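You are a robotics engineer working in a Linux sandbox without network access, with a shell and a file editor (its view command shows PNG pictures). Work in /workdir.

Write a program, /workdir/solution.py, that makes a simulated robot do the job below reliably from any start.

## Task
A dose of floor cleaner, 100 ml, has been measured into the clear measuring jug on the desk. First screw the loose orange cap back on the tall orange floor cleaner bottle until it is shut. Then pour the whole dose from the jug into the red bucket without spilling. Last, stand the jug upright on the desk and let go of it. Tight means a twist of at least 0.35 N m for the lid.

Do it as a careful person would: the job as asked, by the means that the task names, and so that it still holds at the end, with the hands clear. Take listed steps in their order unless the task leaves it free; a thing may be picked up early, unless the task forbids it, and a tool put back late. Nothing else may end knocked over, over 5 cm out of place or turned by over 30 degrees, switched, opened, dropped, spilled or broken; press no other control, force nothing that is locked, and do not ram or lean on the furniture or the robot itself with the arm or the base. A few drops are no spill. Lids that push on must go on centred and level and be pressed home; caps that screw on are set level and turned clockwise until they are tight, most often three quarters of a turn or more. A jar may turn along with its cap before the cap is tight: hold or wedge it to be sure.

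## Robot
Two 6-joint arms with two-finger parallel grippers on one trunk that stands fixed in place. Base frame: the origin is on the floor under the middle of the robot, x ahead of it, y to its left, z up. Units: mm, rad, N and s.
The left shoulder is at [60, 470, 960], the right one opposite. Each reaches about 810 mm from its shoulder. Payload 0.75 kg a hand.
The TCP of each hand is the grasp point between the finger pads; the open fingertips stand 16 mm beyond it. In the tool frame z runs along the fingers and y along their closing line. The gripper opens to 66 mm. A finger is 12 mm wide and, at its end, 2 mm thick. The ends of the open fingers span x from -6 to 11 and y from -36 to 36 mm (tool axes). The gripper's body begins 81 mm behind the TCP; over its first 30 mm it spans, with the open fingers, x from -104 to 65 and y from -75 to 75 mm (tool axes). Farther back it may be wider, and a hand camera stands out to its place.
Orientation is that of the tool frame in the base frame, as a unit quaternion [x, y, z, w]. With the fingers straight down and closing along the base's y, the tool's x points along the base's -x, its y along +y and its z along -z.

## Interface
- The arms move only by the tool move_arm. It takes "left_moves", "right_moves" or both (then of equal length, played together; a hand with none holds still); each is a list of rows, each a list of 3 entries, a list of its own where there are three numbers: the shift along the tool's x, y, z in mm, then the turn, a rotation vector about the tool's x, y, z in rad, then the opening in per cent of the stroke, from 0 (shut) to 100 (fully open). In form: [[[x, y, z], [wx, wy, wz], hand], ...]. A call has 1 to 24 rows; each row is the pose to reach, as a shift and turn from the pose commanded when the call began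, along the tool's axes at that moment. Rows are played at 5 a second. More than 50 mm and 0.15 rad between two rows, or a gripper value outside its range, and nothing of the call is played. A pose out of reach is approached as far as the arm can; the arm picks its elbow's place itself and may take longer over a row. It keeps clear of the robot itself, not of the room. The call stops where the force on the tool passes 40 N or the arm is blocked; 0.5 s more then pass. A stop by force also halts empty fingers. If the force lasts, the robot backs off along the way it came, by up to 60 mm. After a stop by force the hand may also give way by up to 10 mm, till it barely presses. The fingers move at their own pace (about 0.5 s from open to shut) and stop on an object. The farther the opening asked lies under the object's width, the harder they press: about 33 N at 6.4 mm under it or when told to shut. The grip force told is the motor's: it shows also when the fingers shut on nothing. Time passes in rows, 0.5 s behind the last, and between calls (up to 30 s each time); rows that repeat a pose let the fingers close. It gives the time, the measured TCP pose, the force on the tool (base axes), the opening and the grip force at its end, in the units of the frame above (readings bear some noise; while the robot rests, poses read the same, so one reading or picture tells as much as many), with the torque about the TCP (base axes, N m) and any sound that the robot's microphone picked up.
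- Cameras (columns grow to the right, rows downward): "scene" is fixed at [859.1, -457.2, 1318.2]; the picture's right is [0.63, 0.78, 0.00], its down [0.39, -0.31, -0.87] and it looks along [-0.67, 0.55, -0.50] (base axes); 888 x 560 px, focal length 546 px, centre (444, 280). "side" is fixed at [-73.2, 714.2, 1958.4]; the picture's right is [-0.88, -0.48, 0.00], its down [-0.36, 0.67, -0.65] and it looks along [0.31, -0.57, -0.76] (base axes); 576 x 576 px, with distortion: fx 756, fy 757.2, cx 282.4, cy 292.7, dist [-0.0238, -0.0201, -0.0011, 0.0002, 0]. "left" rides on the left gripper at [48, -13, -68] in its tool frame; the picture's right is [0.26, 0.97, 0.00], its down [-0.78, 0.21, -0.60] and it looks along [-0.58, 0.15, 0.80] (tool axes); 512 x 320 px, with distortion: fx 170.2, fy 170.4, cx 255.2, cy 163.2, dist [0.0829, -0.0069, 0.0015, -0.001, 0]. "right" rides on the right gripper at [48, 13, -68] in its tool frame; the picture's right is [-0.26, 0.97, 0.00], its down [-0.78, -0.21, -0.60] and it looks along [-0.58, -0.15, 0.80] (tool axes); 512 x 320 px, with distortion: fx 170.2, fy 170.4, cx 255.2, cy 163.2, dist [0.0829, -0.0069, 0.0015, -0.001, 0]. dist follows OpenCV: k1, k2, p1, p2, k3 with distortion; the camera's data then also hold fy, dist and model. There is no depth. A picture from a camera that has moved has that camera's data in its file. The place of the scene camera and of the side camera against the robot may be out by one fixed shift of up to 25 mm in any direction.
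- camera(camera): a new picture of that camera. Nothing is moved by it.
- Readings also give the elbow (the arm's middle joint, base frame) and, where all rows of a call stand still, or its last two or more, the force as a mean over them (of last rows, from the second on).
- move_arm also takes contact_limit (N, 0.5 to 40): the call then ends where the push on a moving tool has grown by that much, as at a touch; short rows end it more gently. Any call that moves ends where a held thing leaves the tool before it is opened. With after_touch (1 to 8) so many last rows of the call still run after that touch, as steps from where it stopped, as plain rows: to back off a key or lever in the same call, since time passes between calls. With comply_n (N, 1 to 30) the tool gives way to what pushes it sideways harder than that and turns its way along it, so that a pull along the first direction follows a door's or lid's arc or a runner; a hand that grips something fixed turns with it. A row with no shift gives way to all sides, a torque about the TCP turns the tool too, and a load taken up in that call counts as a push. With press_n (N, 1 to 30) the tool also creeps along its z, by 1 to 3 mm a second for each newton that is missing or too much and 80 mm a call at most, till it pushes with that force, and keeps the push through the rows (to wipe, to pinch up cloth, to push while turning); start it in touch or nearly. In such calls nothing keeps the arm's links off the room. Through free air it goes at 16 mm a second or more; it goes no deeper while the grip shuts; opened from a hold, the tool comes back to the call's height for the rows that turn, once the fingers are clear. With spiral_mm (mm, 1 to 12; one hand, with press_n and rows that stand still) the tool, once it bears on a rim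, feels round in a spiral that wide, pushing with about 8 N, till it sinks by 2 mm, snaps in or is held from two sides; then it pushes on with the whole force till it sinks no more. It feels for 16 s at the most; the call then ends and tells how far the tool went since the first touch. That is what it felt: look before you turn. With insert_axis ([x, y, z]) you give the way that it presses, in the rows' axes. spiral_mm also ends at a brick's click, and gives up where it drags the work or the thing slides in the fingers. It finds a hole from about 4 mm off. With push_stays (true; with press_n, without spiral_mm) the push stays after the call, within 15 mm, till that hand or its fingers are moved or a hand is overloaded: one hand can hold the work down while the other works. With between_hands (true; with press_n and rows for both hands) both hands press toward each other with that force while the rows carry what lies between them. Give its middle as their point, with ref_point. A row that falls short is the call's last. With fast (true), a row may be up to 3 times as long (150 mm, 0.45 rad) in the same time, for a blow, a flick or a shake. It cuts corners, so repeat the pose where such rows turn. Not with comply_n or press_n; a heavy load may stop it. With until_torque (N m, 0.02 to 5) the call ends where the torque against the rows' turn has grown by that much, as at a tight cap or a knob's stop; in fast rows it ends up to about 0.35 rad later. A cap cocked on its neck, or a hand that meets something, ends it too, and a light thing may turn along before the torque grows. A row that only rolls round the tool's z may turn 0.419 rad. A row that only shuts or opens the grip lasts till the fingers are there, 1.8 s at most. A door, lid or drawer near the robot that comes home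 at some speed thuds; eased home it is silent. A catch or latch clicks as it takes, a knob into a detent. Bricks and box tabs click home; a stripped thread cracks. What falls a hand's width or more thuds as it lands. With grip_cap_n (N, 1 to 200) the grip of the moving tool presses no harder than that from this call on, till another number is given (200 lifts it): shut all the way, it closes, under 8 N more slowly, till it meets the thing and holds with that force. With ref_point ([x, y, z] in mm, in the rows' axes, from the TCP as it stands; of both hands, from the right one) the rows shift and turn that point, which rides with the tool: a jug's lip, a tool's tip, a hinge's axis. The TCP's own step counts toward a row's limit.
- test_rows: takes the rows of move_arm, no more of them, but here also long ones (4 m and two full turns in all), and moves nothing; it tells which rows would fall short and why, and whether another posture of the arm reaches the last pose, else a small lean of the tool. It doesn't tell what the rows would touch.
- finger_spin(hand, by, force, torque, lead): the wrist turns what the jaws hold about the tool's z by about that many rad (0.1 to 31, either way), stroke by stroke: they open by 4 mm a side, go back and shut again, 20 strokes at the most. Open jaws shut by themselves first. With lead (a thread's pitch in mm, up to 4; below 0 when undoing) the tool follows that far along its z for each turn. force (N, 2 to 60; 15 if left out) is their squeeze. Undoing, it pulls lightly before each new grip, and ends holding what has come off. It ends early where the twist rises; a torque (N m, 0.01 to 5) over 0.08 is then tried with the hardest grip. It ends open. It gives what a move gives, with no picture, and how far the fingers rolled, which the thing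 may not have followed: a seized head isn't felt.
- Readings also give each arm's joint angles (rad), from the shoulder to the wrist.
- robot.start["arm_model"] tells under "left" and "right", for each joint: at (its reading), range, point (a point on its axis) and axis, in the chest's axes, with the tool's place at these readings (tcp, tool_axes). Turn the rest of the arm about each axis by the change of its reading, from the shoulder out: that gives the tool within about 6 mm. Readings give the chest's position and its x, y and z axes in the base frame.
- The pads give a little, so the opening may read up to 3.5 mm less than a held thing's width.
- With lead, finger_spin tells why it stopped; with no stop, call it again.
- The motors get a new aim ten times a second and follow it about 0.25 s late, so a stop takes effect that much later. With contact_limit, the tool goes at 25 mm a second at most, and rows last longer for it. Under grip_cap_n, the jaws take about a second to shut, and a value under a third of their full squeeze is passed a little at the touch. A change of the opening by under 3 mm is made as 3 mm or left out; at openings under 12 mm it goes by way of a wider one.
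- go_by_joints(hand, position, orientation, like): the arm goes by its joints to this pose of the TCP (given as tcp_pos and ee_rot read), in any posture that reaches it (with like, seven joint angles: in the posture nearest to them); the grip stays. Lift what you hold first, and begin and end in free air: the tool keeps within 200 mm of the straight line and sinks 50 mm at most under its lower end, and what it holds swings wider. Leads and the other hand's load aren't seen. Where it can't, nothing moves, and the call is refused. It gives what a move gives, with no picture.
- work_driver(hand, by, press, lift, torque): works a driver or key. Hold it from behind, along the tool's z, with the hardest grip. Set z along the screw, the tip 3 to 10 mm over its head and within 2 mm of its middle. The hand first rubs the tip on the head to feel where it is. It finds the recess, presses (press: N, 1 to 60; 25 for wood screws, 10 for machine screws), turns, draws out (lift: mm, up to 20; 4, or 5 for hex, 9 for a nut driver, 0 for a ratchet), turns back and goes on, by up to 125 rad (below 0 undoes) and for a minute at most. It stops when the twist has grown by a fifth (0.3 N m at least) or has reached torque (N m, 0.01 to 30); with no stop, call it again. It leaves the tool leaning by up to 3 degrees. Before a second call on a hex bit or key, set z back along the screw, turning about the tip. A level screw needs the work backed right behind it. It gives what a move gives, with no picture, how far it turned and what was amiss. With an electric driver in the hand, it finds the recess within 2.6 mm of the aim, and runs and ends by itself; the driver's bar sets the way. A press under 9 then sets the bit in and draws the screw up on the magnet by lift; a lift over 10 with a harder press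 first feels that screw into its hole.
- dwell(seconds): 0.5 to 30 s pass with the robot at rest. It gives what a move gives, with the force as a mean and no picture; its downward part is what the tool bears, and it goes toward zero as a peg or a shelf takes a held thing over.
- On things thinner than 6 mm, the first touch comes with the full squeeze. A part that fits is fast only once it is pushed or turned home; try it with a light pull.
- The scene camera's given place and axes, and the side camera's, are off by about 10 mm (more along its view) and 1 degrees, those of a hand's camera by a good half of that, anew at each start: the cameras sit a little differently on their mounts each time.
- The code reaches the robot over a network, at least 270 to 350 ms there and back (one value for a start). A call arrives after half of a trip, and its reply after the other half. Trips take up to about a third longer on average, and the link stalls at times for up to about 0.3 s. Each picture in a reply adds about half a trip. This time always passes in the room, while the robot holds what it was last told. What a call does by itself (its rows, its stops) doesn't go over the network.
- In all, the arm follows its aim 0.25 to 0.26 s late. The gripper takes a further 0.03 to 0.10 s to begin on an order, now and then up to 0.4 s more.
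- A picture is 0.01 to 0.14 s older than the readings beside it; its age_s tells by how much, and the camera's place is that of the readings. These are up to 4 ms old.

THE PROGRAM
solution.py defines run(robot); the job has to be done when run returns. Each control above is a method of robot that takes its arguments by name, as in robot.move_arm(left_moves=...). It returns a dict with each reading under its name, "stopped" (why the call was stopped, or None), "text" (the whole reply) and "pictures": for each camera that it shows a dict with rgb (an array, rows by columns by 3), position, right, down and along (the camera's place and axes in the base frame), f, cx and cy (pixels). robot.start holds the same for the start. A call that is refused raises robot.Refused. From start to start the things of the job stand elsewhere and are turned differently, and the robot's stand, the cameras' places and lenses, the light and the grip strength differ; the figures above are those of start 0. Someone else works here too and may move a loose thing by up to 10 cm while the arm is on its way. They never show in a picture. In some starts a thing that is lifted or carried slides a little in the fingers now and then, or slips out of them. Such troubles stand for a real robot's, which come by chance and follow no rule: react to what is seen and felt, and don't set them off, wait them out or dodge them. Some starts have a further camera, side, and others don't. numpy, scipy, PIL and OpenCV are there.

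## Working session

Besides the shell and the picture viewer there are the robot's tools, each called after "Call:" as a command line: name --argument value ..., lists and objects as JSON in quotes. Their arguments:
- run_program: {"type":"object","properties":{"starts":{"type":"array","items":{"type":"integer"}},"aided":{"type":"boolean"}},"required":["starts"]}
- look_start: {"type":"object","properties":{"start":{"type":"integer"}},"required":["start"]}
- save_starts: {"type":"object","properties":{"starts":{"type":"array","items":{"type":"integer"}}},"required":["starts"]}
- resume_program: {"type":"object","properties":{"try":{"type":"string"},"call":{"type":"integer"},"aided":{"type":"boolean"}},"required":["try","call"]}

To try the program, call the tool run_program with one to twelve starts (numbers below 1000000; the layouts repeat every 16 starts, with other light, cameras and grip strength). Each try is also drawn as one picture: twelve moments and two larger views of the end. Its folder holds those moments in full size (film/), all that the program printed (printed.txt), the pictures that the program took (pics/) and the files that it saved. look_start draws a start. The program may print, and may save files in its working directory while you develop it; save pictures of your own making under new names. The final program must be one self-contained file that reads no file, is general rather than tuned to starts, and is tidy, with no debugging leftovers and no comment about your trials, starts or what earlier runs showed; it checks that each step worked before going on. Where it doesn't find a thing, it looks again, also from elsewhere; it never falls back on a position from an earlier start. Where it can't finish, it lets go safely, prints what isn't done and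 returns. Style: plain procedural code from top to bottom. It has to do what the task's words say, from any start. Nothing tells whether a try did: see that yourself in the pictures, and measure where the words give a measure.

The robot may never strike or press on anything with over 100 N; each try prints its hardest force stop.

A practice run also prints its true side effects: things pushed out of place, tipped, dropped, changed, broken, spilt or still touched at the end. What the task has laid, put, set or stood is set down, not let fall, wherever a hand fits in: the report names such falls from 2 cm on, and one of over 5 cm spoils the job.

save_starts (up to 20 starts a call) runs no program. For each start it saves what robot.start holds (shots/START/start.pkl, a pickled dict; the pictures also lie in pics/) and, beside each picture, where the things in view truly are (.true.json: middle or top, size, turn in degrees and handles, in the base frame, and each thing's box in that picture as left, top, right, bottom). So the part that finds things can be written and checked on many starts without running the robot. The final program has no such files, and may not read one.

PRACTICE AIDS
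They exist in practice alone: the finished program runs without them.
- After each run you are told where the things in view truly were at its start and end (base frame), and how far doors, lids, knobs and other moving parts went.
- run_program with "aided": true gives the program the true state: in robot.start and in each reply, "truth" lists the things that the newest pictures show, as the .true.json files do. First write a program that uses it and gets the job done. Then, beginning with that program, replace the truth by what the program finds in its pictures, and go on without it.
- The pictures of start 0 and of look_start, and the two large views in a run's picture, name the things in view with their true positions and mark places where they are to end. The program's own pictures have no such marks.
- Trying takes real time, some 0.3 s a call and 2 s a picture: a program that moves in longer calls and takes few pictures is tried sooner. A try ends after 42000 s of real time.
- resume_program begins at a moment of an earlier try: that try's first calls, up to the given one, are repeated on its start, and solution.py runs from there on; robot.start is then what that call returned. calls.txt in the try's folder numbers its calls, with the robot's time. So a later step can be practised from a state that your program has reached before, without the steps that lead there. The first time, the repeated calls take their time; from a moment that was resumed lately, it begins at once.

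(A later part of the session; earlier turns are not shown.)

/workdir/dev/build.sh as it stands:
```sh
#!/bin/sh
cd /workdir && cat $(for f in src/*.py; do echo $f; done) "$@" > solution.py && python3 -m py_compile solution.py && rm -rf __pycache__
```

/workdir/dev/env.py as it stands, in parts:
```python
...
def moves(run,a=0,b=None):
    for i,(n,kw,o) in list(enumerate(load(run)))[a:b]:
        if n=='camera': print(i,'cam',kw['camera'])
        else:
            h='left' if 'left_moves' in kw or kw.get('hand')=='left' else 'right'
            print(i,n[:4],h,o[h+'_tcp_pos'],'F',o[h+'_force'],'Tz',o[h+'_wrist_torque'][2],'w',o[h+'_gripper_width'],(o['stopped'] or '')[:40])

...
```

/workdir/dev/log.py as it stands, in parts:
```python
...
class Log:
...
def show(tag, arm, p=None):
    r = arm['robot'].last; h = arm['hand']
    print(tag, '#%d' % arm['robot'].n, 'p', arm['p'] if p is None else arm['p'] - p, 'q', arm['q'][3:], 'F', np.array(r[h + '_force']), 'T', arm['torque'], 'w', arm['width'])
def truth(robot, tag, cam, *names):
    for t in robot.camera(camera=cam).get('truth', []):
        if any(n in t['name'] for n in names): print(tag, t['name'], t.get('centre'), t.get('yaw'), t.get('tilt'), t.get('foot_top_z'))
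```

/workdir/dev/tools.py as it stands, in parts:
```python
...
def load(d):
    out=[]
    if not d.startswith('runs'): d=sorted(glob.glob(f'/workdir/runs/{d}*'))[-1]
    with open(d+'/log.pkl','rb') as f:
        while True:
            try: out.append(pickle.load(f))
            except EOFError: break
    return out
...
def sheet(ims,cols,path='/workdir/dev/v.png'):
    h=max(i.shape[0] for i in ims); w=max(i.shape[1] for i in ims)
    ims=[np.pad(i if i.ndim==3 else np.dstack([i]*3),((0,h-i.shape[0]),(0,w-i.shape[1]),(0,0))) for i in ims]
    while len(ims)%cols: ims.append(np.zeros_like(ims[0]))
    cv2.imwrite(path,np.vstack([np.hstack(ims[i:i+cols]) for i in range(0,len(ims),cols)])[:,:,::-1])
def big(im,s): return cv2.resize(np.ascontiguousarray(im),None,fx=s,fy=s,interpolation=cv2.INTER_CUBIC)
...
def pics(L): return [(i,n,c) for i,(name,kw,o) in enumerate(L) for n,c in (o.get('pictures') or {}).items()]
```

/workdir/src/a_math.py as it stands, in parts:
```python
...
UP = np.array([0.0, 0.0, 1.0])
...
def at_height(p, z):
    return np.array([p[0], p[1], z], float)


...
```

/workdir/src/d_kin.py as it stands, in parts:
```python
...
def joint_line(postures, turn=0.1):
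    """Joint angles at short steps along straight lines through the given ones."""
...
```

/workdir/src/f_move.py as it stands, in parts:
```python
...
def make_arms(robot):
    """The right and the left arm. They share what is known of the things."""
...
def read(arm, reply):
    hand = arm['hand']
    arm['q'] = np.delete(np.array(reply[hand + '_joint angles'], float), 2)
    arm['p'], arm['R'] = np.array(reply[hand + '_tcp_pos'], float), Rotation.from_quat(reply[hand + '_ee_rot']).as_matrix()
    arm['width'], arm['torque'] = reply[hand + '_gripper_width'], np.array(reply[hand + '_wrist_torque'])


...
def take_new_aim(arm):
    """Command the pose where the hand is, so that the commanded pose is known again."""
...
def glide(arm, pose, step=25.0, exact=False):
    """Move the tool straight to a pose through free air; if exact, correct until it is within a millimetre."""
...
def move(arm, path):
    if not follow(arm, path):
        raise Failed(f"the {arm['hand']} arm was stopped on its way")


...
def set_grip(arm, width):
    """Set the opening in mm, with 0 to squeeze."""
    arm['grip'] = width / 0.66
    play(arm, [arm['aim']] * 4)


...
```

```bash
cd /workdir && cat > dev/e14.py <<'E'
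def run(robot):
    robot = Log(robot)
    right, left = make_arms(robot)
    right['grip'] = 78.0
    take_new_aim(right)
    q = right['q'].copy()
    move(right, joint_line([q, np.r_[q[:5], -2.6]])[1:])
    show('back', right)
    truth(robot, 'a', 'scene', 'lid', 'bottle')
    set_grip(right, 0)
    show('shut', right)
    for k in range(5):
        r = robot.move_arm(right_moves=[[[0,0,0.04*i],[0,0,0.1*i],0] for i in range(1,11)], until_torque=0.55)
        read(right, r); show('roll', right); print(r['stopped'], r['left_wrist_torque'])
        truth(robot, 'a', 'scene', 'lid', 'bottle')
        if r['stopped']: break
    r = robot.dwell(seconds=1); read(right, r); show('dwell', right)
    for k in range(2):
        r = robot.move_arm(right_moves=[[[0,0,0],[0,0,0.05*i],0] for i in range(1,9)], until_torque=0.55)
        read(right, r); show('more', right); print(r['stopped'], r['left_wrist_torque'])
        truth(robot, 'a', 'scene', 'lid', 'bottle')
E
dev/build.sh dev/log.py dev/e14.py
```

```text
(no output)
```

Call:
resume_program --try "019_start1" --call 50 --aided true

```text
start 1: the program ran to its end; ended at 145 s after 20 calls; force stops 0; side effects: floor cleaner is still touched; floor cleaner/cap is still touched; picture: runs/021_start1/film.png
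truly, at the start (base frame, mm): cleaner bottle middle [357.0, -79.0, 854.0], turned 162.0 degrees; measuring jug middle [345.0, 40.0, 802.0], turned 180.0 degrees; bucket middle [414.0, 252.0, 862.0], turned -179.0 degrees; office desk top [400.0, 80.0, 730.0], turned -90.0 degrees; bucket handle middle [411.0, 376.0, 968.0], turned to 93.0 degrees (shut 93.0, open -93.0); keyboard print key middle [431.0, -474.0, 746.0], slid to -0.0 (shut 0.0, open 2.0); keyboard mail key middle [428.0, -526.0, 746.0], slid to -0.0 (shut 0.0, open 2.0); keyboard save key middle [435.0, -422.0, 746.0], slid to -0.0 (shut 0.0, open 2.0); keyboard m key middle [457.0, -477.0, 746.0], slid to -0.0 (shut 0.0, open 2.0); keyboard n key middle [458.0, -458.0, 746.0], slid to -0.0 (shut 0.0, open 2.0); keyboard back key middle [455.0, -506.0, 746.0], slid to -0.0 (shut 0.0, open 2.0); keyboard b key middle [460.0, -439.0, 746.0], slid to -0.0 (shut 0.0, open 2.0); keyboard enter key middle [453.0, -534.0, 746.0], slid to -0.0 (shut 0.0, open 2.0); keyboard v key middle [461.0, -420.0, 746.0], slid to -0.0 (shut 0.0, open 2.0); keyboard space key middle [438.0, -370.0, 746.0], slid to -0.0 (shut 0.0, open 2.0); keyboard c key middle [462.0, -401.0, 746.0], slid to -0.0 (shut 0.0, open 2.0)
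truly, at the end (base frame, mm): cleaner bottle middle [357.0, -76.0, 855.0], turned 145.0 degrees; measuring jug middle [345.0, 40.0, 802.0], turned 180.0 degrees; bucket middle [414.0, 252.0, 862.0], turned -179.0 degrees; office desk top [400.0, 80.0, 730.0], turned -90.0 degrees; lid middle [355.0, -82.0, 970.0], turned 56.0 degrees; printer scan key middle [607.0, -62.0, 922.0], slid to -0.0 (shut 0.0, open 2.0); printer copy key middle [607.0, -26.0, 922.0], slid to -0.0 (shut 0.0, open 2.0); printer power key middle [607.0, 10.0, 922.0], slid to -0.0 (shut 0.0, open 2.0); ink hatch middle [696.0, -35.0, 936.0], turned to -0.0 degrees (shut 0.0, open 95.0); printer output flap middle [586.0, 135.0, 814.0], turned to 0.0 degrees (shut 0.0, open 90.0); keyboard space key middle [438.0, -370.0, 746.0], slid to -0.0 (shut 0.0, open 2.0); keyboard z key middle [465.0, -363.0, 746.0], slid to -0.0 (shut 0.0, open 2.0); keyboard a key middle [484.0, -360.0, 746.0], slid to -0.0 (shut 0.0, open 2.0); keyboard q key middle [504.0, -358.0, 746.0], slid to -0.0 (shut 0.0, open 2.0); keyboard x key middle [464.0, -382.0, 746.0], slid to -0.0 (shut 0.0, open 2.0); keyboard s key middle [483.0, -379.0, 746.0], slid to -0.0 (shut 0.0, open 2.0)
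truly, parts that move: bucket handle turns from 93 (shut) to -93 (open) degrees: 93 at the start, 93 to 93 on the way, 93 at the end; keyboard print key slides from 0 (shut) to 2 (open) mm: -0 at the start, -0 to -0 on the way, -0 at the end; keyboard mail key slides from 0 (shut) to 2 (open) mm: -0 at the start, -0 to -0 on the way, -0 at the end; keyboard save key slides from 0 (shut) to 2 (open) mm: -0 at the start, -0 to -0 on the way, -0 at the end; keyboard m key slides from 0 (shut) to 2 (open) mm: -0 at the start, -0 to -0 on the way, -0 at the end; keyboard n key slides from 0 (shut) to 2 (open) mm: -0 at the start, -0 to -0 on the way, -0 at the end; keyboard back key slides from 0 (shut) to 2 (open) mm: -0 at the start, -0 to -0 on the way, -0 at the end; keyboard b key slides from 0 (shut) to 2 (open) mm: -0 at the start, -0 to -0 on the way, -0 at the end
59.0 1 [730.0, 979.0]
a lid [357.0, -82.0, 973.0] -20.0 1 [960.0, 985.0]
shut #5 p [358.8 -81.2 982.7] q [-0.01  1.44 -2.6 ] F [ 7.4 10.3  6.7] T [-0.4   0.21 -0.02] w 38.0
roll #6 p [359.2 -83.4 982.2] q [-0.02  1.45 -1.62] F [7.7 9.5 9.5] T [-0.61  0.39  0.05] w 38.0
None [0.13, 0.1, -0.19]
a cleaner bottle [357.0, -79.0, 855.0] 159.0 2 [729.0, 980.0]
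a lid [357.0, -82.0, 972.0] -77.0 2 [960.0, 985.0]
roll #8 p [358.6 -83.9 981.6] q [-0.02  1.45 -0.61] F [-5.2 -4.8  0.5] T [-0.07  0.    0.09] w 38.0
None [-0.03, -0.05, -0.12]
a cleaner bottle [358.0, -78.0, 855.0] 159.0 2 [729.0, 980.0]
a lid [358.0, -82.0, 972.0] -134.0 2 [959.0, 985.0]
roll #10 p [358.2 -82.8 981.4] q [-0.02  1.45  0.38] F [0.1 0.7 2.6] T [-0.55 -0.03  0.09] w 37.8
None [-0.08, -0.08, 0.04]
a cleaner bottle [358.0, -78.0, 855.0] 159.0 2 [729.0, 981.0]
a lid [359.0, -81.0, 971.0] 168.0 2 [958.0, 984.0]
roll #12 p [357.2 -81.9 980.7] q [-0.02  1.45  1.39] F [-6.6 -8.3 -0.2] T [-0.21 -0.03  0.08] w 37.8
None [0.11, -0.19, -0.01]
a cleaner bottle [358.0, -77.0, 855.0] 159.0 3 [729.0, 982.0]
a lid [358.0, -83.0, 971.0] 111.0 3 [958.0, 984.0]
  ! 14 ['stopped in row 10 (right hand): the torque grew by the amount asked; t']
roll #14 p [355.7 -80.8 980.3] q [-0.01  1.45  2.28] F [-2.1 -0.5  0.5] T [-0.15 -0.05 -0.3 ] w 37.8
stopped in row 10 (right hand): the torque grew by the amount asked; the commanded pose is now the measured one [0.05, 0.05, 0.08]
a cleaner bottle [357.0, -75.0, 855.0] 149.0 4 [729.0, 982.0]
a lid [356.0, -83.0, 971.0] 60.0 4 [957.0, 984.0]
dwell #16 p [355.7 -80.7 980.3] q [-0.01  1.44  2.28] F [-0.6 -1.4 -0.9] T [-0.15 -0.1  -0.31] w 37.8
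  ! 17 ['stopped in row 4 (right hand): the torque grew by the amount asked; th']
more #17 p [355.2 -80.3 980.3] q [-0.01  1.44  2.32] F [-0.3  0.1  0.3] T [-0.19 -0.06 -0.31] w 37.8
stopped in row 4 (right hand): the torque grew by the amount asked; the commanded pose is now the measured one [0.1, 0.01, 0.07]
a cleaner bottle [357.0, -75.0, 855.0] 147.0 4 [729.0, 982.0]
a lid [355.0, -82.0, 971.0] 58.0 4 [957.0, 984.0]
  ! 19 ['stopped in row 4 (right hand): the torque grew by the amount asked; th']
more #19 p [355.  -79.9 980.2] q [-0.02  1.44  2.36] F [-1.3 -1.3 -0.4] T [-0.15  0.02 -0.24] w 37.8
stopped in row 4 (right hand): the torque grew by the amount asked; the commanded pose is now the measured one [0.0, 0.03, 0.0]
a cleaner bottle [357.0, -76.0, 855.0] 145.0 3 [729.0, 981.0]
a lid [355.0, -82.0, 970.0] 56.0 3 [957.0, 984.0]
```

```bash
cd /workdir; cat runs/019_start2/printed.txt | head -30; cat > /tmp/a.py <<'E'
exec(open('/workdir/dev/env.py').read())
moves('runs/019_start2',14,30)
moves('runs/019_start2',72,92)
L=load('runs/019_start2')
print(L[22][2]['text'][-400:])
print(len(L[22][1]['right_moves']),L[22][1]['right_moves'][-1])
for i,(n,kw,o) in enumerate(L[:95]):
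    if n=='camera':
        print(i,kw['camera'],[(t['name'][-6:],t['centre'],t.get('tilt')) for t in o['truth'] if t['name'] in('lid','cleaner bottle')])
E
python3 /tmp/a.py
```

```text
  ! 22 ['stopped in row 9 (right hand): the held thing left the tool; the comma']
Trouble in screwing the cap on: the right arm was stopped on its way.
  ! 81 ['the right tool went since the first touch: [-1.3, 0.6, -8.2]', 'stopped in row 5 (right hand): it sank and bears again, or is held fro']
  ! 87 ['fingers rolled: 1.047', 'stopped: the grip shut on nothing']
  ! 88 ['fingers rolled: 0.0', 'stopped: the jaws are shut, and hold nothing']
  ! 89 ['fingers rolled: 0.0', 'stopped: the jaws are shut, and hold nothing']
  ! 90 ['right hand out of reach, approached as far as the arm can: row 5 (row ']
Trouble in screwing the cap on: the cap did not turn home.
The right arm is not clear: there is no clear way for the right arm.
Trouble in screwing the cap on: there is no clear way for the right arm.
The right arm is not clear: there is no clear way for the right arm.
Trouble in screwing the cap on: there is no clear way for the right arm.
The right arm is not clear: there is no clear way for the right arm.
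Not done: screwing the cap on; pouring the dose and standing the jug back
14 cam right
15 move right [458.2, -60.4, 987.3] F [5.9, 7.1, 7.7] Tz -0.08 w 66.0 
16 move right [459.5, -60.6, 987.2] F [3.9, 3.0, 6.3] Tz 0.0 w 66.0 
17 move right [456.6, -57.5, 982.3] F [-13.0, -15.9, -4.5] Tz 0.06 w 66.0 
18 move right [456.7, -57.0, 989.0] F [8.1, 7.9, -1.0] Tz -0.01 w 66.0 
19 move right [456.7, -55.9, 969.0] F [-17.9, -20.4, -7.2] Tz 0.0 w 66.0 
20 move right [456.8, -56.0, 969.0] F [-3.5, -3.7, 2.0] Tz 0.12 w 32.1 
21 move right [455.8, -58.6, 974.6] F [-24.1, -25.9, -13.9] Tz -0.01 w 29.8 
22 move right [412.3, -55.2, 986.1] F [-0.6, -1.4, 0.1] Tz 0.02 w 0.0 stopped in row 9 (right hand): the held 
23 move left [242.8, 440.9, 1173.9] F [2.2, -0.8, 2.8] Tz -0.02 w 66.0 
24 move right [440.1, -58.1, 994.7] F [-18.7, -21.3, -8.5] Tz -0.01 w 0.0 
25 move right [455.9, -56.7, 983.2] F [-21.9, -22.9, -10.5] Tz 0.02 w 0.0 
26 move right [457.9, -56.2, 981.4] F [-20.2, -24.3, -9.6] Tz 0.08 w 0.0 
27 move right [454.4, -61.3, 989.7] F [23.4, 25.7, 6.5] Tz 0.01 w 0.0 
28 move right [456.6, -53.9, 984.0] F [-10.4, -13.2, -2.9] Tz 0.0 w 0.0 
29 move right [456.4, -52.9, 978.1] F [-22.0, -24.4, -9.2] Tz 0.08 w 0.0 
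72 move left [394.0, -62.7, 937.8] F [-4.6, 12.9, 1.1] Tz 0.22 w 66.0 
73 move left [391.0, -60.5, 930.3] F [2.5, -6.9, -0.8] Tz 0.2 w 66.0 
74 move left [391.4, -62.8, 932.9] F [-2.6, 8.0, -2.0] Tz 0.27 w 66.0 
75 move left [401.7, -69.2, 937.4] F [-7.5, 15.8, 4.2] Tz 0.34 w 66.0 
76 move left [402.4, -69.1, 937.5] F [-3.9, 10.6, 4.4] Tz 0.0 w 43.2 
77 move right [431.5, -176.2, 1076.5] F [-19.6, -12.7, -10.9] Tz 0.14 w 38.7 
78 move right [430.9, -91.7, 1015.8] F [-13.6, -11.8, -2.6] Tz 0.14 w 38.7 
79 cam right
80 move right [412.8, -67.5, 1012.5] F [-23.2, -19.9, -10.5] Tz -0.1 w 38.7 
81 move right [410.9, -65.3, 990.0] F [-11.1, -9.2, -4.9] Tz -0.19 w 38.6 stopped in row 5 (right hand): it sank a
82 move right [410.9, -65.2, 990.3] F [-7.3, -5.7, -3.6] Tz -0.05 w 51.6 
83 move right [413.0, -64.3, 991.5] F [-6.3, -9.1, -8.7] Tz 0.02 w 51.6 
84 move right [408.5, -64.0, 987.4] F [7.5, 9.5, 1.9] Tz 0.0 w 51.6 
85 move right [410.2, -66.7, 983.5] F [20.2, 23.8, 6.9] Tz 0.05 w 51.6 
86 move right [410.7, -64.8, 989.7] F [10.2, 10.6, -0.8] Tz 0.07 w 51.6 
87 fing right [410.5, -63.0, 997.5] F [-11.7, -12.0, -7.0] Tz -0.02 w 0.0 the grip shut on nothing
88 fing right [410.6, -62.9, 997.9] F [-9.6, -9.4, -5.8] Tz 0.01 w 0.0 the jaws are shut, and hold nothing
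89 fing right [410.3, -63.0, 998.1] F [-7.6, -9.1, -4.5] Tz -0.05 w 0.0 the jaws are shut, and hold nothing
90 move right [410.0, -67.4, 1055.9] F [-16.7, -18.4, -8.9] Tz -0.07 w 66.0 
91 go_b right [411.0, -67.7, 1054.2] F [1.2, 2.9, 5.9] Tz 0.06 w 66.0 
 0.0
right_grip_force: 16.8
right_joint angles: [0.92, 0.571, 0.0, 0.997, -0.145, 1.417, 0.656]
right_elbow: [189.0, -300.8, 1179.9]
right joints allow a turn about the tool's z of: [2.269, -3.665]
chest position: [-0.2, 0.1, 960.0]
chest axes: [[1.0, 0.0, 0.0], [0.0, 1.0, 0.0], [0.0, 0.0, 1.0]]
stopped in row 9 (right hand): the held thing left the tool; the commanded pose is now the measured one
9 [[40.94965838800699, 13.871360567441622, -29.398325280875344], [-0.021579713678921836, -0.03387596238426478, -0.003615516885614298], 0.0]
2 side [('bottle', [465.0, -48.0, 854.0], 0)]
3 scene [('bottle', [465.0, -48.0, 854.0], 0)]
5 right [('bottle', [465.0, -48.0, 854.0], 0), ('lid', [370.0, -130.0, 742.0], 0)]
7 right [('bottle', [465.0, -48.0, 854.0], 0), ('lid', [370.0, -130.0, 742.0], 0)]
9 right [('bottle', [465.0, -48.0, 854.0], 0), ('lid', [370.0, -130.0, 742.0], 0)]
14 right [('bottle', [465.0, -48.0, 854.0], 0), ('lid', [370.0, -130.0, 742.0], 0)]
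40 side [('bottle', [411.0, -54.0, 854.0], 0)]
41 scene [('bottle', [411.0, -54.0, 854.0], 0)]
43 right [('bottle', [411.0, -54.0, 854.0], 0), ('lid', [370.0, -130.0, 742.0], 0)]
45 right [('bottle', [411.0, -54.0, 854.0], 0), ('lid', [370.0, -130.0, 742.0], 0)]
47 right [('bottle', [411.0, -54.0, 854.0], 0), ('lid', [370.0, -130.0, 742.0], 0)]
50 right [('bottle', [411.0, -54.0, 854.0], 0), ('lid', [370.0, -130.0, 742.0], 0)]
55 right [('bottle', [411.0, -54.0, 854.0], 0), ('lid', [370.0, -130.0, 742.0], 0)]
67 left [('bottle', [411.0, -54.0, 854.0], 0), ('lid', [246.0, -444.0, 1164.0], 28)]
70 left [('bottle', [411.0, -54.0, 854.0], 0), ('lid', [246.0, -444.0, 1164.0], 28)]
79 right [('bottle', [411.0, -57.0, 854.0], 1), ('lid', [428.0, -83.0, 1009.0], 2)]
```

```bash
cd /workdir && cat > dev/e15.py <<'E'
def run(robot):
    robot = Log(robot)
    for c in ('right','left','scene','side'):
        if c in robot.start['pictures'] or True:
            try: truth(robot, c, c, 'lid', 'bottle')
            except Exception as e: print(e)
E
dev/build.sh dev/log.py dev/e15.py
```

```text
(no output)
```

Call:
resume_program --try "019_start2" --call 81 --aided true

```text
start 2: the program ran to its end; ended at 170 s after 4 calls; force stops 0; side effects: floor cleaner is still touched; floor cleaner/cap is still touched; picture: runs/022_start2/film.png
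truly, at the start (base frame, mm): cleaner bottle middle [465.0, -48.0, 854.0], turned 180.0 degrees; measuring jug middle [429.0, 66.0, 802.0], turned 4.0 degrees; bucket middle [450.0, 290.0, 862.0], turned -90.0 degrees; office desk top [450.0, 130.0, 730.0], turned -90.0 degrees; bucket handle middle [326.0, 290.0, 968.0], turned to 93.0 degrees (shut 93.0, open -93.0); keyboard mail key middle [478.0, -476.0, 746.0], slid to -0.0 (shut 0.0, open 2.0)
truly, at the end (base frame, mm): cleaner bottle middle [412.0, -57.0, 855.0], turned 170.0 degrees; measuring jug middle [429.0, 66.0, 802.0], turned 4.0 degrees; bucket middle [450.0, 290.0, 862.0], turned -90.0 degrees; office desk top [450.0, 130.0, 730.0], turned -90.0 degrees; lid middle [407.0, -56.0, 985.0], turned -28.0 degrees; printer scan key middle [657.0, -12.0, 922.0], slid to -0.0 (shut 0.0, open 2.0); printer copy key middle [657.0, 24.0, 922.0], slid to -0.0 (shut 0.0, open 2.0); printer power key middle [657.0, 60.0, 922.0], slid to -0.0 (shut 0.0, open 2.0); keyboard space key middle [488.0, -320.0, 746.0], slid to -0.0 (shut 0.0, open 2.0); keyboard z key middle [515.0, -313.0, 746.0], slid to -0.0 (shut 0.0, open 2.0); keyboard a key middle [534.0, -310.0, 746.0], slid to -0.0 (shut 0.0, open 2.0); ink hatch middle [746.0, 15.0, 936.0], turned to -0.0 degrees (shut 0.0, open 95.0); keyboard q key middle [554.0, -308.0, 746.0], slid to -0.0 (shut 0.0, open 2.0); keyboard x key middle [514.0, -332.0, 746.0], slid to -0.0 (shut 0.0, open 2.0); keyboard s key middle [533.0, -329.0, 746.0], slid to -0.0 (shut 0.0, open 2.0); printer output flap middle [636.0, 185.0, 814.0], turned to 0.0 degrees (shut 0.0, open 90.0)
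truly, parts that move: bucket handle turns from 93 (shut) to -93 (open) degrees: 93 at the start, 93 to 93 on the way, 93 at the end; keyboard mail key slides from 0 (shut) to 2 (open) mm: -0 at the start, -0 to -0 on the way, -0 at the end; printer scan key slides from 0 (shut) to 2 (open) mm: -0 at the start, -0 to -0 on the way, -0 at the end; printer copy key slides from 0 (shut) to 2 (open) mm: -0 at the start, -0 to -0 on the way, -0 at the end; printer power key slides from 0 (shut) to 2 (open) mm: -0 at the start, -0 to -0 on the way, -0 at the end; keyboard space key slides from 0 (shut) to 2 (open) mm: -0 at the start, -0 to -0 on the way, -0 at the end; keyboard z key slides from 0 (shut) to 2 (open) mm: -0 at the start, -0 to -0 on the way, -0 at the end; keyboard x key slides from 0 (shut) to 2 (open) mm: -0 at the start, -0 to -0 on the way, -0 at the end
right cleaner bottle [412.0, -57.0, 855.0] 170.0 1 [730.0, 979.0]
right lid [407.0, -56.0, 985.0] -28.0 26 [964.0, 1005.0]
left cleaner bottle [412.0, -57.0, 855.0] 170.0 1 [730.0, 979.0]
left lid [407.0, -56.0, 985.0] -28.0 26 [965.0, 1005.0]
scene cleaner bottle [412.0, -57.0, 855.0] 170.0 1 [730.0, 979.0]
scene lid [407.0, -56.0, 985.0] -28.0 26 [965.0, 1005.0]
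side cleaner bottle [412.0, -57.0, 855.0] 170.0 1 [730.0, 979.0]
side lid [407.0, -56.0, 985.0] -28.0 26 [965.0, 1005.0]
```

```bash
cd /workdir && cat > /tmp/a.py <<'E'
exec(open('/workdir/dev/env.py').read())
L=load('runs/022_start2'); M=load('runs/019_start2')
ims=[L[1][2]['pictures']['right']['rgb'],L[2][2]['pictures']['left']['rgb'],M[79][2]['pictures']['right']['rgb'],M[55][2]['pictures']['right']['rgb']]
sheet([big(i,1.5) for i in ims],2)
moves('runs/019_start2',54,66)
for i in (61,62,63,78,80,81):
    o=M[i][2]; R=Rotation.from_quat(o['right_ee_rot']).as_matrix(); print(i,o['right_tcp_pos'],R[:,2],R[:,1],o['right_joint angles'])
E
python3 /tmp/a.py; python3 dev/rep.py runs/019_start2 47 80 >/tmp/o.txt; cp dev/v.png dev/v2.png; python3 /tmp/a.py >/dev/null; cat /tmp/o.txt
```

```text
54 move right [358.3, -151.0, 796.2] F [-2.7, -4.2, -3.0] Tz 0.17 w 65.7 
55 cam right
56 move right [359.9, -132.1, 759.6] F [-7.9, -8.9, 6.7] Tz 0.22 w 65.7 
57 move right [361.7, -133.4, 759.3] F [7.2, 7.3, -4.8] Tz 0.11 w 65.7 
58 move right [359.8, -134.5, 758.5] F [9.6, 7.8, -9.5] Tz -0.11 w 65.7 
59 move right [360.0, -134.0, 758.8] F [9.2, 8.8, -7.5] Tz 0.14 w 65.7 
60 move right [362.0, -129.1, 748.8] F [-8.8, -8.8, 7.8] Tz 0.14 w 65.7 
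61 move right [362.7, -128.9, 748.9] F [-9.1, -8.4, 7.7] Tz -0.01 w 38.9 
62 move right [354.5, -164.8, 828.5] F [8.8, 8.1, -7.1] Tz -0.15 w 38.7 
63 move right [321.3, -375.7, 1103.4] F [0.8, 0.8, -9.6] Tz -0.05 w 38.7 
64 move right [245.5, -447.3, 1170.2] F [2.0, 2.8, -9.2] Tz -0.06 w 38.7 
65 move left [459.6, 241.5, 1134.8] F [-5.4, 7.2, 0.1] Tz 0.46 w 66.0 
61 [362.7, -128.9, 748.9] [ 0.09  0.38 -0.92] [ 0.97 -0.24  0.  ] [0.75, 0.585, 0.0, 1.939, 0.675, 0.349, 1.95]
62 [354.5, -164.8, 828.5] [ 0.09  0.37 -0.92] [ 0.97 -0.24 -0.  ] [0.695, 0.314, 0.0, 2.049, 0.494, 0.506, 2.101]
63 [321.3, -375.7, 1103.4] [ 0.04  0.12 -0.99] [0.34 0.93 0.13] [0.271, -0.312, 0.0, 1.756, 0.105, 1.623, 0.63]
78 [430.9, -91.7, 1015.8] [-0.26  0.26 -0.93] [0.69 0.72 0.01] [0.658, 0.698, 0.0, 0.707, 0.38, 1.773, 1.492]
80 [412.8, -67.5, 1012.5] [-0.32  0.25 -0.92] [ 0.69  0.72 -0.05] [0.703, 0.777, 0.0, 0.585, 0.422, 1.848, 1.58]
81 [410.9, -65.3, 990.0] [-0.31  0.29 -0.91] [0.68 0.73 0.01] [0.698, 0.7, 0.0, 0.805, 0.44, 1.676, 1.487]
Trouble in screwing the cap on: the right arm was stopped on its way.
47 right fix [-6.73  0.04 -0.02] bucket[ 20. -13.] bottle[  6. -11.] cap[ 3. -8.] | missing ['jug']
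50 right fix [-5.54  0.   -0.  ] cap[-8. -3.] | missing ['bucket', 'bottle', 'jug']
55 right fix [ 1.84  0.   -0.  ] cap[-8.  1.] | missing ['bucket', 'bottle', 'jug']
67 left fix [-3.29  0.02 -0.01] bottle[ -8. -13.] | missing ['bucket', 'jug']
70 left fix [-3.12  0.03 -0.  ] bottle[ -8. -12.] | missing ['bucket', 'jug']
79 right fix [-3.26  0.02 -0.04] bottle[ 7. -7.] | missing []
Trouble in screwing the cap on: the cap did not turn home.
The right arm is not clear: there is no clear way for the right arm.
end: past
```

View /workdir/dev/v.png

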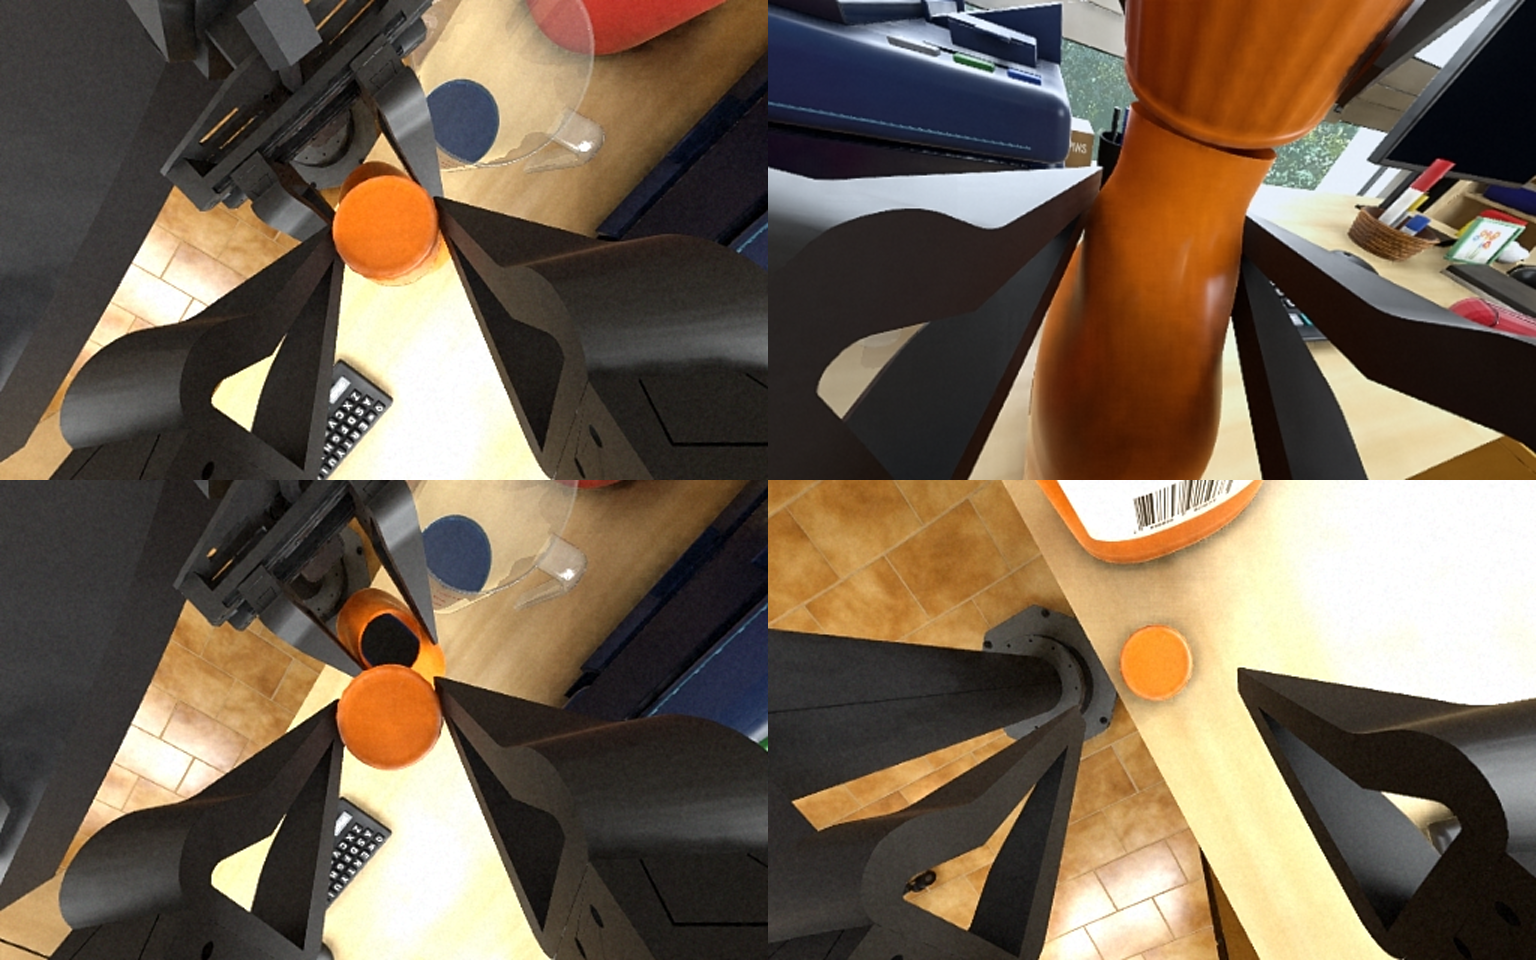

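```bash
cd /workdir
cat > dev/e15.py <<'E'
def run(robot):
    robot = Log(robot)
    right, left = make_arms(robot)
    right['grip'] = 0.0
    truth(robot, 'first', 'left', 'lid', 'bottle')
    p0, R = right['p'].copy(), right['R'].copy()
    read(right, robot.move_arm(right_moves=[[[0,0,-6],[0,0,0],0],[[0,0,-12],[0,0,0],0]]))
    take_new_aim(right)
    for d in ([0,0,0],[0,0,0],[0,0,0],[1,0,0],[2,0,0],[2,1,0],[2,3,0],[-2,3,0],[-2,-2,0],[-1,-1,0]):
        goal = p0 + d + [0,0,-4]
        glide(right, (goal + 14 * UP, R), step=5)
        glide(right, (goal, R), step=2)
        show(str(d), right, goal)
        truth(robot, '  ', 'left', 'lid')
E
dev/build.sh dev/log.py dev/e15.py
```

```text
(no output)
```

Call:
resume_program --try "019_start2" --call 80 --aided true

```text
start 2: the program ran to its end; ended at 207 s after 33 calls; force stops 0; side effects: floor cleaner is still touched; floor cleaner/cap is still touched; picture: runs/023_start2/film.png
truly, at the start (base frame, mm): cleaner bottle middle [465.0, -48.0, 854.0], turned 180.0 degrees; measuring jug middle [429.0, 66.0, 802.0], turned 4.0 degrees; bucket middle [450.0, 290.0, 862.0], turned -90.0 degrees; office desk top [450.0, 130.0, 730.0], turned -90.0 degrees; bucket handle middle [326.0, 290.0, 968.0], turned to 93.0 degrees (shut 93.0, open -93.0); keyboard mail key middle [478.0, -476.0, 746.0], slid to -0.0 (shut 0.0, open 2.0)
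truly, at the end (base frame, mm): cleaner bottle middle [412.0, -57.0, 855.0], turned 170.0 degrees; measuring jug middle [429.0, 66.0, 802.0], turned 4.0 degrees; bucket middle [450.0, 290.0, 862.0], turned -90.0 degrees; office desk top [450.0, 130.0, 730.0], turned -90.0 degrees; lid middle [407.0, -60.0, 1000.0], turned -28.0 degrees; printer scan key middle [657.0, -12.0, 922.0], slid to -0.0 (shut 0.0, open 2.0); printer copy key middle [657.0, 24.0, 922.0], slid to -0.0 (shut 0.0, open 2.0); printer power key middle [657.0, 60.0, 922.0], slid to -0.0 (shut 0.0, open 2.0); keyboard space key middle [488.0, -320.0, 746.0], slid to -0.0 (shut 0.0, open 2.0); keyboard z key middle [515.0, -313.0, 746.0], slid to -0.0 (shut 0.0, open 2.0); keyboard a key middle [534.0, -310.0, 746.0], slid to -0.0 (shut 0.0, open 2.0); ink hatch middle [746.0, 15.0, 936.0], turned to -0.0 degrees (shut 0.0, open 95.0); keyboard q key middle [554.0, -308.0, 746.0], slid to -0.0 (shut 0.0, open 2.0); keyboard x key middle [514.0, -332.0, 746.0], slid to -0.0 (shut 0.0, open 2.0); keyboard s key middle [533.0, -329.0, 746.0], slid to -0.0 (shut 0.0, open 2.0); printer output flap middle [636.0, 185.0, 814.0], turned to 0.0 degrees (shut 0.0, open 90.0)
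truly, parts that move: bucket handle turns from 93 (shut) to -93 (open) degrees: 93 at the start, 93 to 93 on the way, 93 at the end; keyboard mail key slides from 0 (shut) to 2 (open) mm: -0 at the start, -0 to -0 on the way, -0 at the end; printer scan key slides from 0 (shut) to 2 (open) mm: -0 at the start, -0 to -0 on the way, -0 at the end; printer copy key slides from 0 (shut) to 2 (open) mm: -0 at the start, -0 to -0 on the way, -0 at the end; printer power key slides from 0 (shut) to 2 (open) mm: -0 at the start, -0 to -0 on the way, -0 at the end; keyboard space key slides from 0 (shut) to 2 (open) mm: -0 at the start, -0 to -0 on the way, -0 at the end; keyboard z key slides from 0 (shut) to 2 (open) mm: -0 at the start, -0 to -0 on the way, -0 at the end; keyboard x key slides from 0 (shut) to 2 (open) mm: -0 at the start, -0 to -0 on the way, -0 at the end
first cleaner bottle [411.0, -57.0, 854.0] 170.0 1 [730.0, 979.0]
first lid [408.0, -59.0, 1005.0] -29.0 2 [992.0, 1018.0]
[0, 0, 0] #5 p [ 0.4 -0.1 -3.8] q [0.41 1.83 1.57] F [29.5 24.8  8.6] T [-0.23  0.39  0.12] w 38.7
   lid [409.0, -59.0, 997.0] -28.0 2 [984.0, 1010.0]
[0, 0, 0] #8 p [-0.1  0.5  0.4] q [0.42 1.84 1.57] F [28.6 23.6  9.6] T [-0.27  0.35  0.12] w 38.7
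   lid [409.0, -58.0, 1002.0] -28.0 2 [989.0, 1014.0]
[0, 0, 0] #11 p [0.3 0.4 0.2] q [0.42 1.83 1.57] F [28.7 25.7  8.5] T [-0.24  0.33  0.17] w 38.7
   lid [409.0, -59.0, 1001.0] -29.0 2 [988.0, 1014.0]
[1, 0, 0] #14 p [ 1.  -0.8  1.6] q [0.42 1.84 1.57] F [22.8 20.   6.9] T [-0.19  0.36  0.17] w 38.7
   lid [410.0, -60.0, 1003.0] -28.0 2 [990.0, 1016.0]
[2, 0, 0] #17 p [ 0.1 -1.4 -2.9] q [0.42 1.82 1.56] F [22.5 19.2  5.9] T [-0.26  0.12  0.03] w 38.7
   lid [411.0, -60.0, 998.0] -28.0 2 [985.0, 1011.0]
[2, 1, 0] #20 p [1.3 0.3 0.3] q [0.42 1.84 1.58] F [30.3 24.1  7.5] T [-0.25  0.35  0.17] w 38.7
   lid [412.0, -58.0, 1002.0] -29.0 2 [989.0, 1014.0]
[2, 3, 0] #23 p [-1.   0.4 -0.8] q [0.43 1.85 1.58] F [29.8 23.8  8.6] T [-0.22  0.34  0.15] w 38.7
   lid [410.0, -56.0, 1001.0] -28.0 2 [988.0, 1013.0]
[-2, 3, 0] #26 p [0.1 0.3 0.2] q [0.42 1.84 1.58] F [29.7 23.8  8.9] T [-0.24  0.38  0.16] w 38.7
   lid [407.0, -56.0, 1001.0] -29.0 2 [988.0, 1014.0]
[-2, -2, 0] #29 p [ 0.2 -0.2 -0.8] q [0.42 1.81 1.57] F [28.5 23.2  8.7] T [-0.18  0.36  0.13] w 38.7
   lid [407.0, -61.0, 1001.0] -29.0 2 [988.0, 1013.0]
[-1, -1, 0] #32 p [-1.1  0.1 -1.6] q [0.42 1.81 1.56] F [29.  23.8  8.8] T [-0.23  0.32  0.13] w 38.7
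   lid [407.0, -60.0, 1000.0] -28.0 2 [987.0, 1012.0]
```

```bash
cd /workdir && cat > /tmp/a.py <<'E'
exec(open('/workdir/dev/env.py').read())
L=load('runs/023_start2')
P=[c['rgb'] for i,n,c in pics(L)]
sheet([big(P[k][:200,140:460],2.4) for k in (0,1,5,8)],2)
E
python3 /tmp/a.py
```

```text
(no output)
```

View /workdir/dev/v.png

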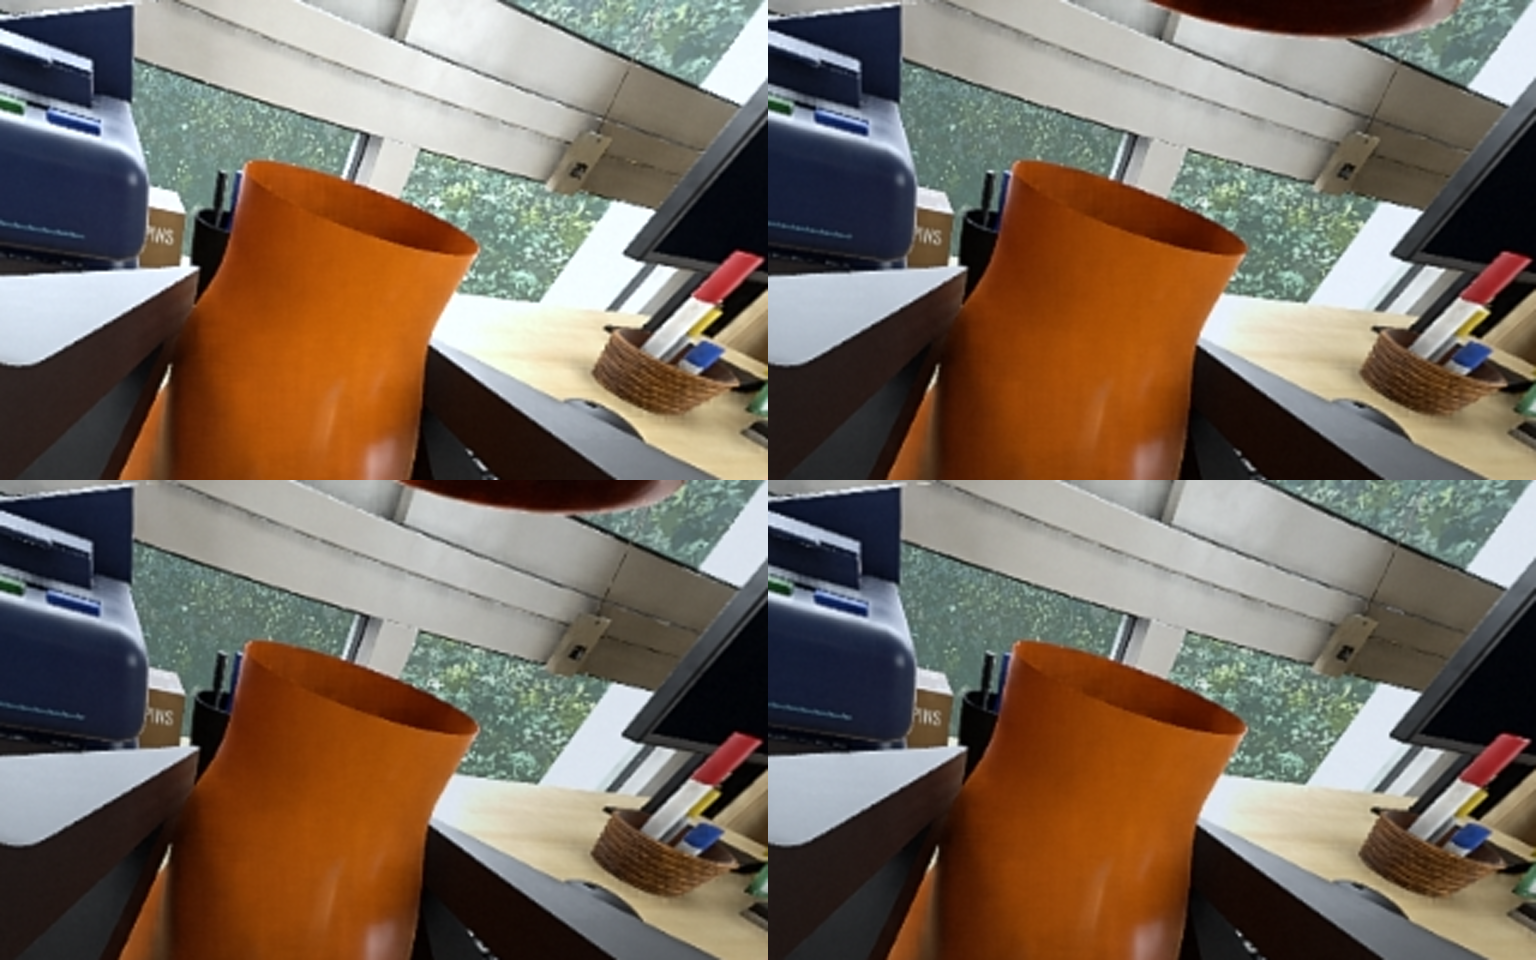

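```bash
cd /workdir
cat > dev/e15.py <<'E'
def run(robot):
    robot = Log(robot)
    right, left = make_arms(robot)
    right['grip'] = 0.0
    p0, R = right['p'].copy(), right['R'].copy()
    read(right, robot.move_arm(right_moves=[[[0,0,-6],[0,0,0],0],[[0,0,-12],[0,0,0],0]]))
    take_new_aim(right)
    for d in ([2,2,0],[0,0,0],[5,2,0],[2,5,0],[2,-1,0],[-1,2,0],[5,-1,0],[-1,5,0]):
        goal = p0 + d + [0,0,-4]
        glide(right, (goal + 14 * UP, R), step=5)
        glide(right, (goal, R), step=2)
        truth(robot, str(d), 'left', 'lid')
        r = robot.move_arm(right_moves=[[[0, 0, 0], [0, 0, 0], 0]] * 5, press_n=3, spiral_mm=6, insert_axis=(-UP @ R).tolist())
        read(right, r); right['aim'] = right['q']
        truth(robot, '   %.0f' % r['t'], 'left', 'lid', 'bottle')
        glide(right, (at_height(right['p'], p0[2]), R), step=3)
E
dev/build.sh dev/log.py dev/e15.py
```

```text
(no output)
```

Call:
resume_program --try "019_start2" --call 80 --aided true

```text
start 2: the program ran to its end; ended at 330 s after 50 calls; force stops 0; side effects: floor cleaner is still touched; floor cleaner/cap is still touched; picture: runs/024_start2/film.png
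truly, at the start (base frame, mm): cleaner bottle middle [465.0, -48.0, 854.0], turned 180.0 degrees; measuring jug middle [429.0, 66.0, 802.0], turned 4.0 degrees; bucket middle [450.0, 290.0, 862.0], turned -90.0 degrees; office desk top [450.0, 130.0, 730.0], turned -90.0 degrees; bucket handle middle [326.0, 290.0, 968.0], turned to 93.0 degrees (shut 93.0, open -93.0); keyboard mail key middle [478.0, -476.0, 746.0], slid to -0.0 (shut 0.0, open 2.0)
truly, at the end (base frame, mm): cleaner bottle middle [415.0, -54.0, 855.0], turned 170.0 degrees; measuring jug middle [429.0, 66.0, 802.0], turned 4.0 degrees; bucket middle [450.0, 290.0, 862.0], turned -90.0 degrees; office desk top [450.0, 130.0, 730.0], turned -90.0 degrees; lid middle [416.0, -52.0, 1018.0], turned -21.0 degrees; printer scan key middle [657.0, -12.0, 922.0], slid to -0.0 (shut 0.0, open 2.0); printer copy key middle [657.0, 24.0, 922.0], slid to -0.0 (shut 0.0, open 2.0); printer power key middle [657.0, 60.0, 922.0], slid to -0.0 (shut 0.0, open 2.0); keyboard space key middle [488.0, -320.0, 746.0], slid to -0.0 (shut 0.0, open 2.0); ink hatch middle [746.0, 15.0, 936.0], turned to -0.0 degrees (shut 0.0, open 95.0); keyboard z key middle [515.0, -313.0, 746.0], slid to -0.0 (shut 0.0, open 2.0); keyboard a key middle [534.0, -310.0, 746.0], slid to -0.0 (shut 0.0, open 2.0); keyboard q key middle [554.0, -308.0, 746.0], slid to -0.0 (shut 0.0, open 2.0); printer output flap middle [636.0, 185.0, 814.0], turned to 0.0 degrees (shut 0.0, open 90.0); keyboard x key middle [514.0, -332.0, 746.0], slid to -0.0 (shut 0.0, open 2.0); keyboard s key middle [533.0, -329.0, 746.0], slid to -0.0 (shut 0.0, open 2.0)
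truly, parts that move: bucket handle turns from 93 (shut) to -93 (open) degrees: 93 at the start, 93 to 93 on the way, 93 at the end; keyboard mail key slides from 0 (shut) to 2 (open) mm: -0 at the start, -0 to -0 on the way, -0 at the end; printer scan key slides from 0 (shut) to 2 (open) mm: -0 at the start, -0 to -0 on the way, -0 at the end; printer copy key slides from 0 (shut) to 2 (open) mm: -0 at the start, -0 to -0 on the way, -0 at the end; printer power key slides from 0 (shut) to 2 (open) mm: -0 at the start, -0 to -0 on the way, -0 at the end; keyboard space key slides from 0 (shut) to 2 (open) mm: -0 at the start, -0 to -0 on the way, -0 at the end; keyboard z key slides from 0 (shut) to 2 (open) mm: -0 at the start, -0 to -0 on the way, -0 at the end; keyboard a key slides from 0 (shut) to 2 (open) mm: -0 at the start, -0 to -0 on the way, -0 at the end
[2, 2, 0] lid [410.0, -57.0, 992.0] -28.0 3 [978.0, 1005.0]
  ! 6 ['the right tool went since the first touch: [0.3, -2.1, -8.1]', 'stopped in row 5 (right hand): it sank and bears again, or is held fro']
   177 cleaner bottle [412.0, -57.0, 854.0] 169.0 1 [730.0, 979.0]
   177 lid [410.0, -58.0, 983.0] -31.0 13 [967.0, 1000.0]
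[0, 0, 0] lid [407.0, -59.0, 1018.0] -30.0 14 [1000.0, 1035.0]
   204 cleaner bottle [412.0, -57.0, 854.0] 169.0 1 [730.0, 979.0]
   204 lid [409.0, -56.0, 984.0] -35.0 22 [965.0, 1003.0]
[5, 2, 0] lid [414.0, -57.0, 996.0] -31.0 20 [977.0, 1016.0]
  ! 18 ['the right tool went since the first touch: [3.2, -3.5, -6.4]', 'stopped in row 5 (right hand): it sank and bears again, or is held fro']
   219 cleaner bottle [412.0, -57.0, 854.0] 169.0 1 [730.0, 979.0]
   219 lid [419.0, -61.0, 991.0] -31.0 2 [978.0, 1003.0]
[2, 5, 0] lid [415.0, -59.0, 1006.0] -31.0 1 [993.0, 1018.0]
  ! 24 ['the right tool went since the first touch: [3.0, 2.2, -6.1]', 'stopped in row 5 (right hand): it sank and bears again, or is held fro']
   241 cleaner bottle [414.0, -55.0, 855.0] 170.0 1 [730.0, 980.0]
   241 lid [420.0, -58.0, 985.0] -25.0 22 [964.0, 1006.0]
[2, -1, 0] lid [416.0, -58.0, 1006.0] -24.0 21 [986.0, 1027.0]
  ! 30 ['the right tool went since the first touch: [-1.9, 3.2, -5.0]', 'stopped in row 5 (right hand): it sank and bears again, or is held fro']
   255 cleaner bottle [414.0, -55.0, 855.0] 170.0 1 [730.0, 980.0]
   255 lid [414.0, -54.0, 992.0] -25.0 4 [978.0, 1006.0]
[-1, 2, 0] lid [408.0, -58.0, 1003.0] -25.0 3 [990.0, 1017.0]
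   280 cleaner bottle [413.0, -56.0, 854.0] 169.0 0 [730.0, 978.0]
   280 lid [406.0, -59.0, 990.0] -24.0 5 [975.0, 1004.0]
[5, -1, 0] lid [413.0, -64.0, 995.0] -25.0 3 [982.0, 1009.0]
   306 cleaner bottle [413.0, -56.0, 854.0] 169.0 0 [730.0, 978.0]
   306 lid [410.0, -68.0, 990.0] -25.0 3 [977.0, 1003.0]
[-1, 5, 0] lid [410.0, -53.0, 1003.0] -23.0 3 [990.0, 1016.0]
  ! 48 ['the right tool went since the first touch: [1.8, 3.7, -7.6]', 'stopped in row 5 (right hand): it sank and bears again, or is held fro']
   326 cleaner bottle [416.0, -54.0, 855.0] 170.0 1 [729.0, 980.0]
   326 lid [412.0, -48.0, 985.0] -22.0 30 [962.0, 1007.0]
```

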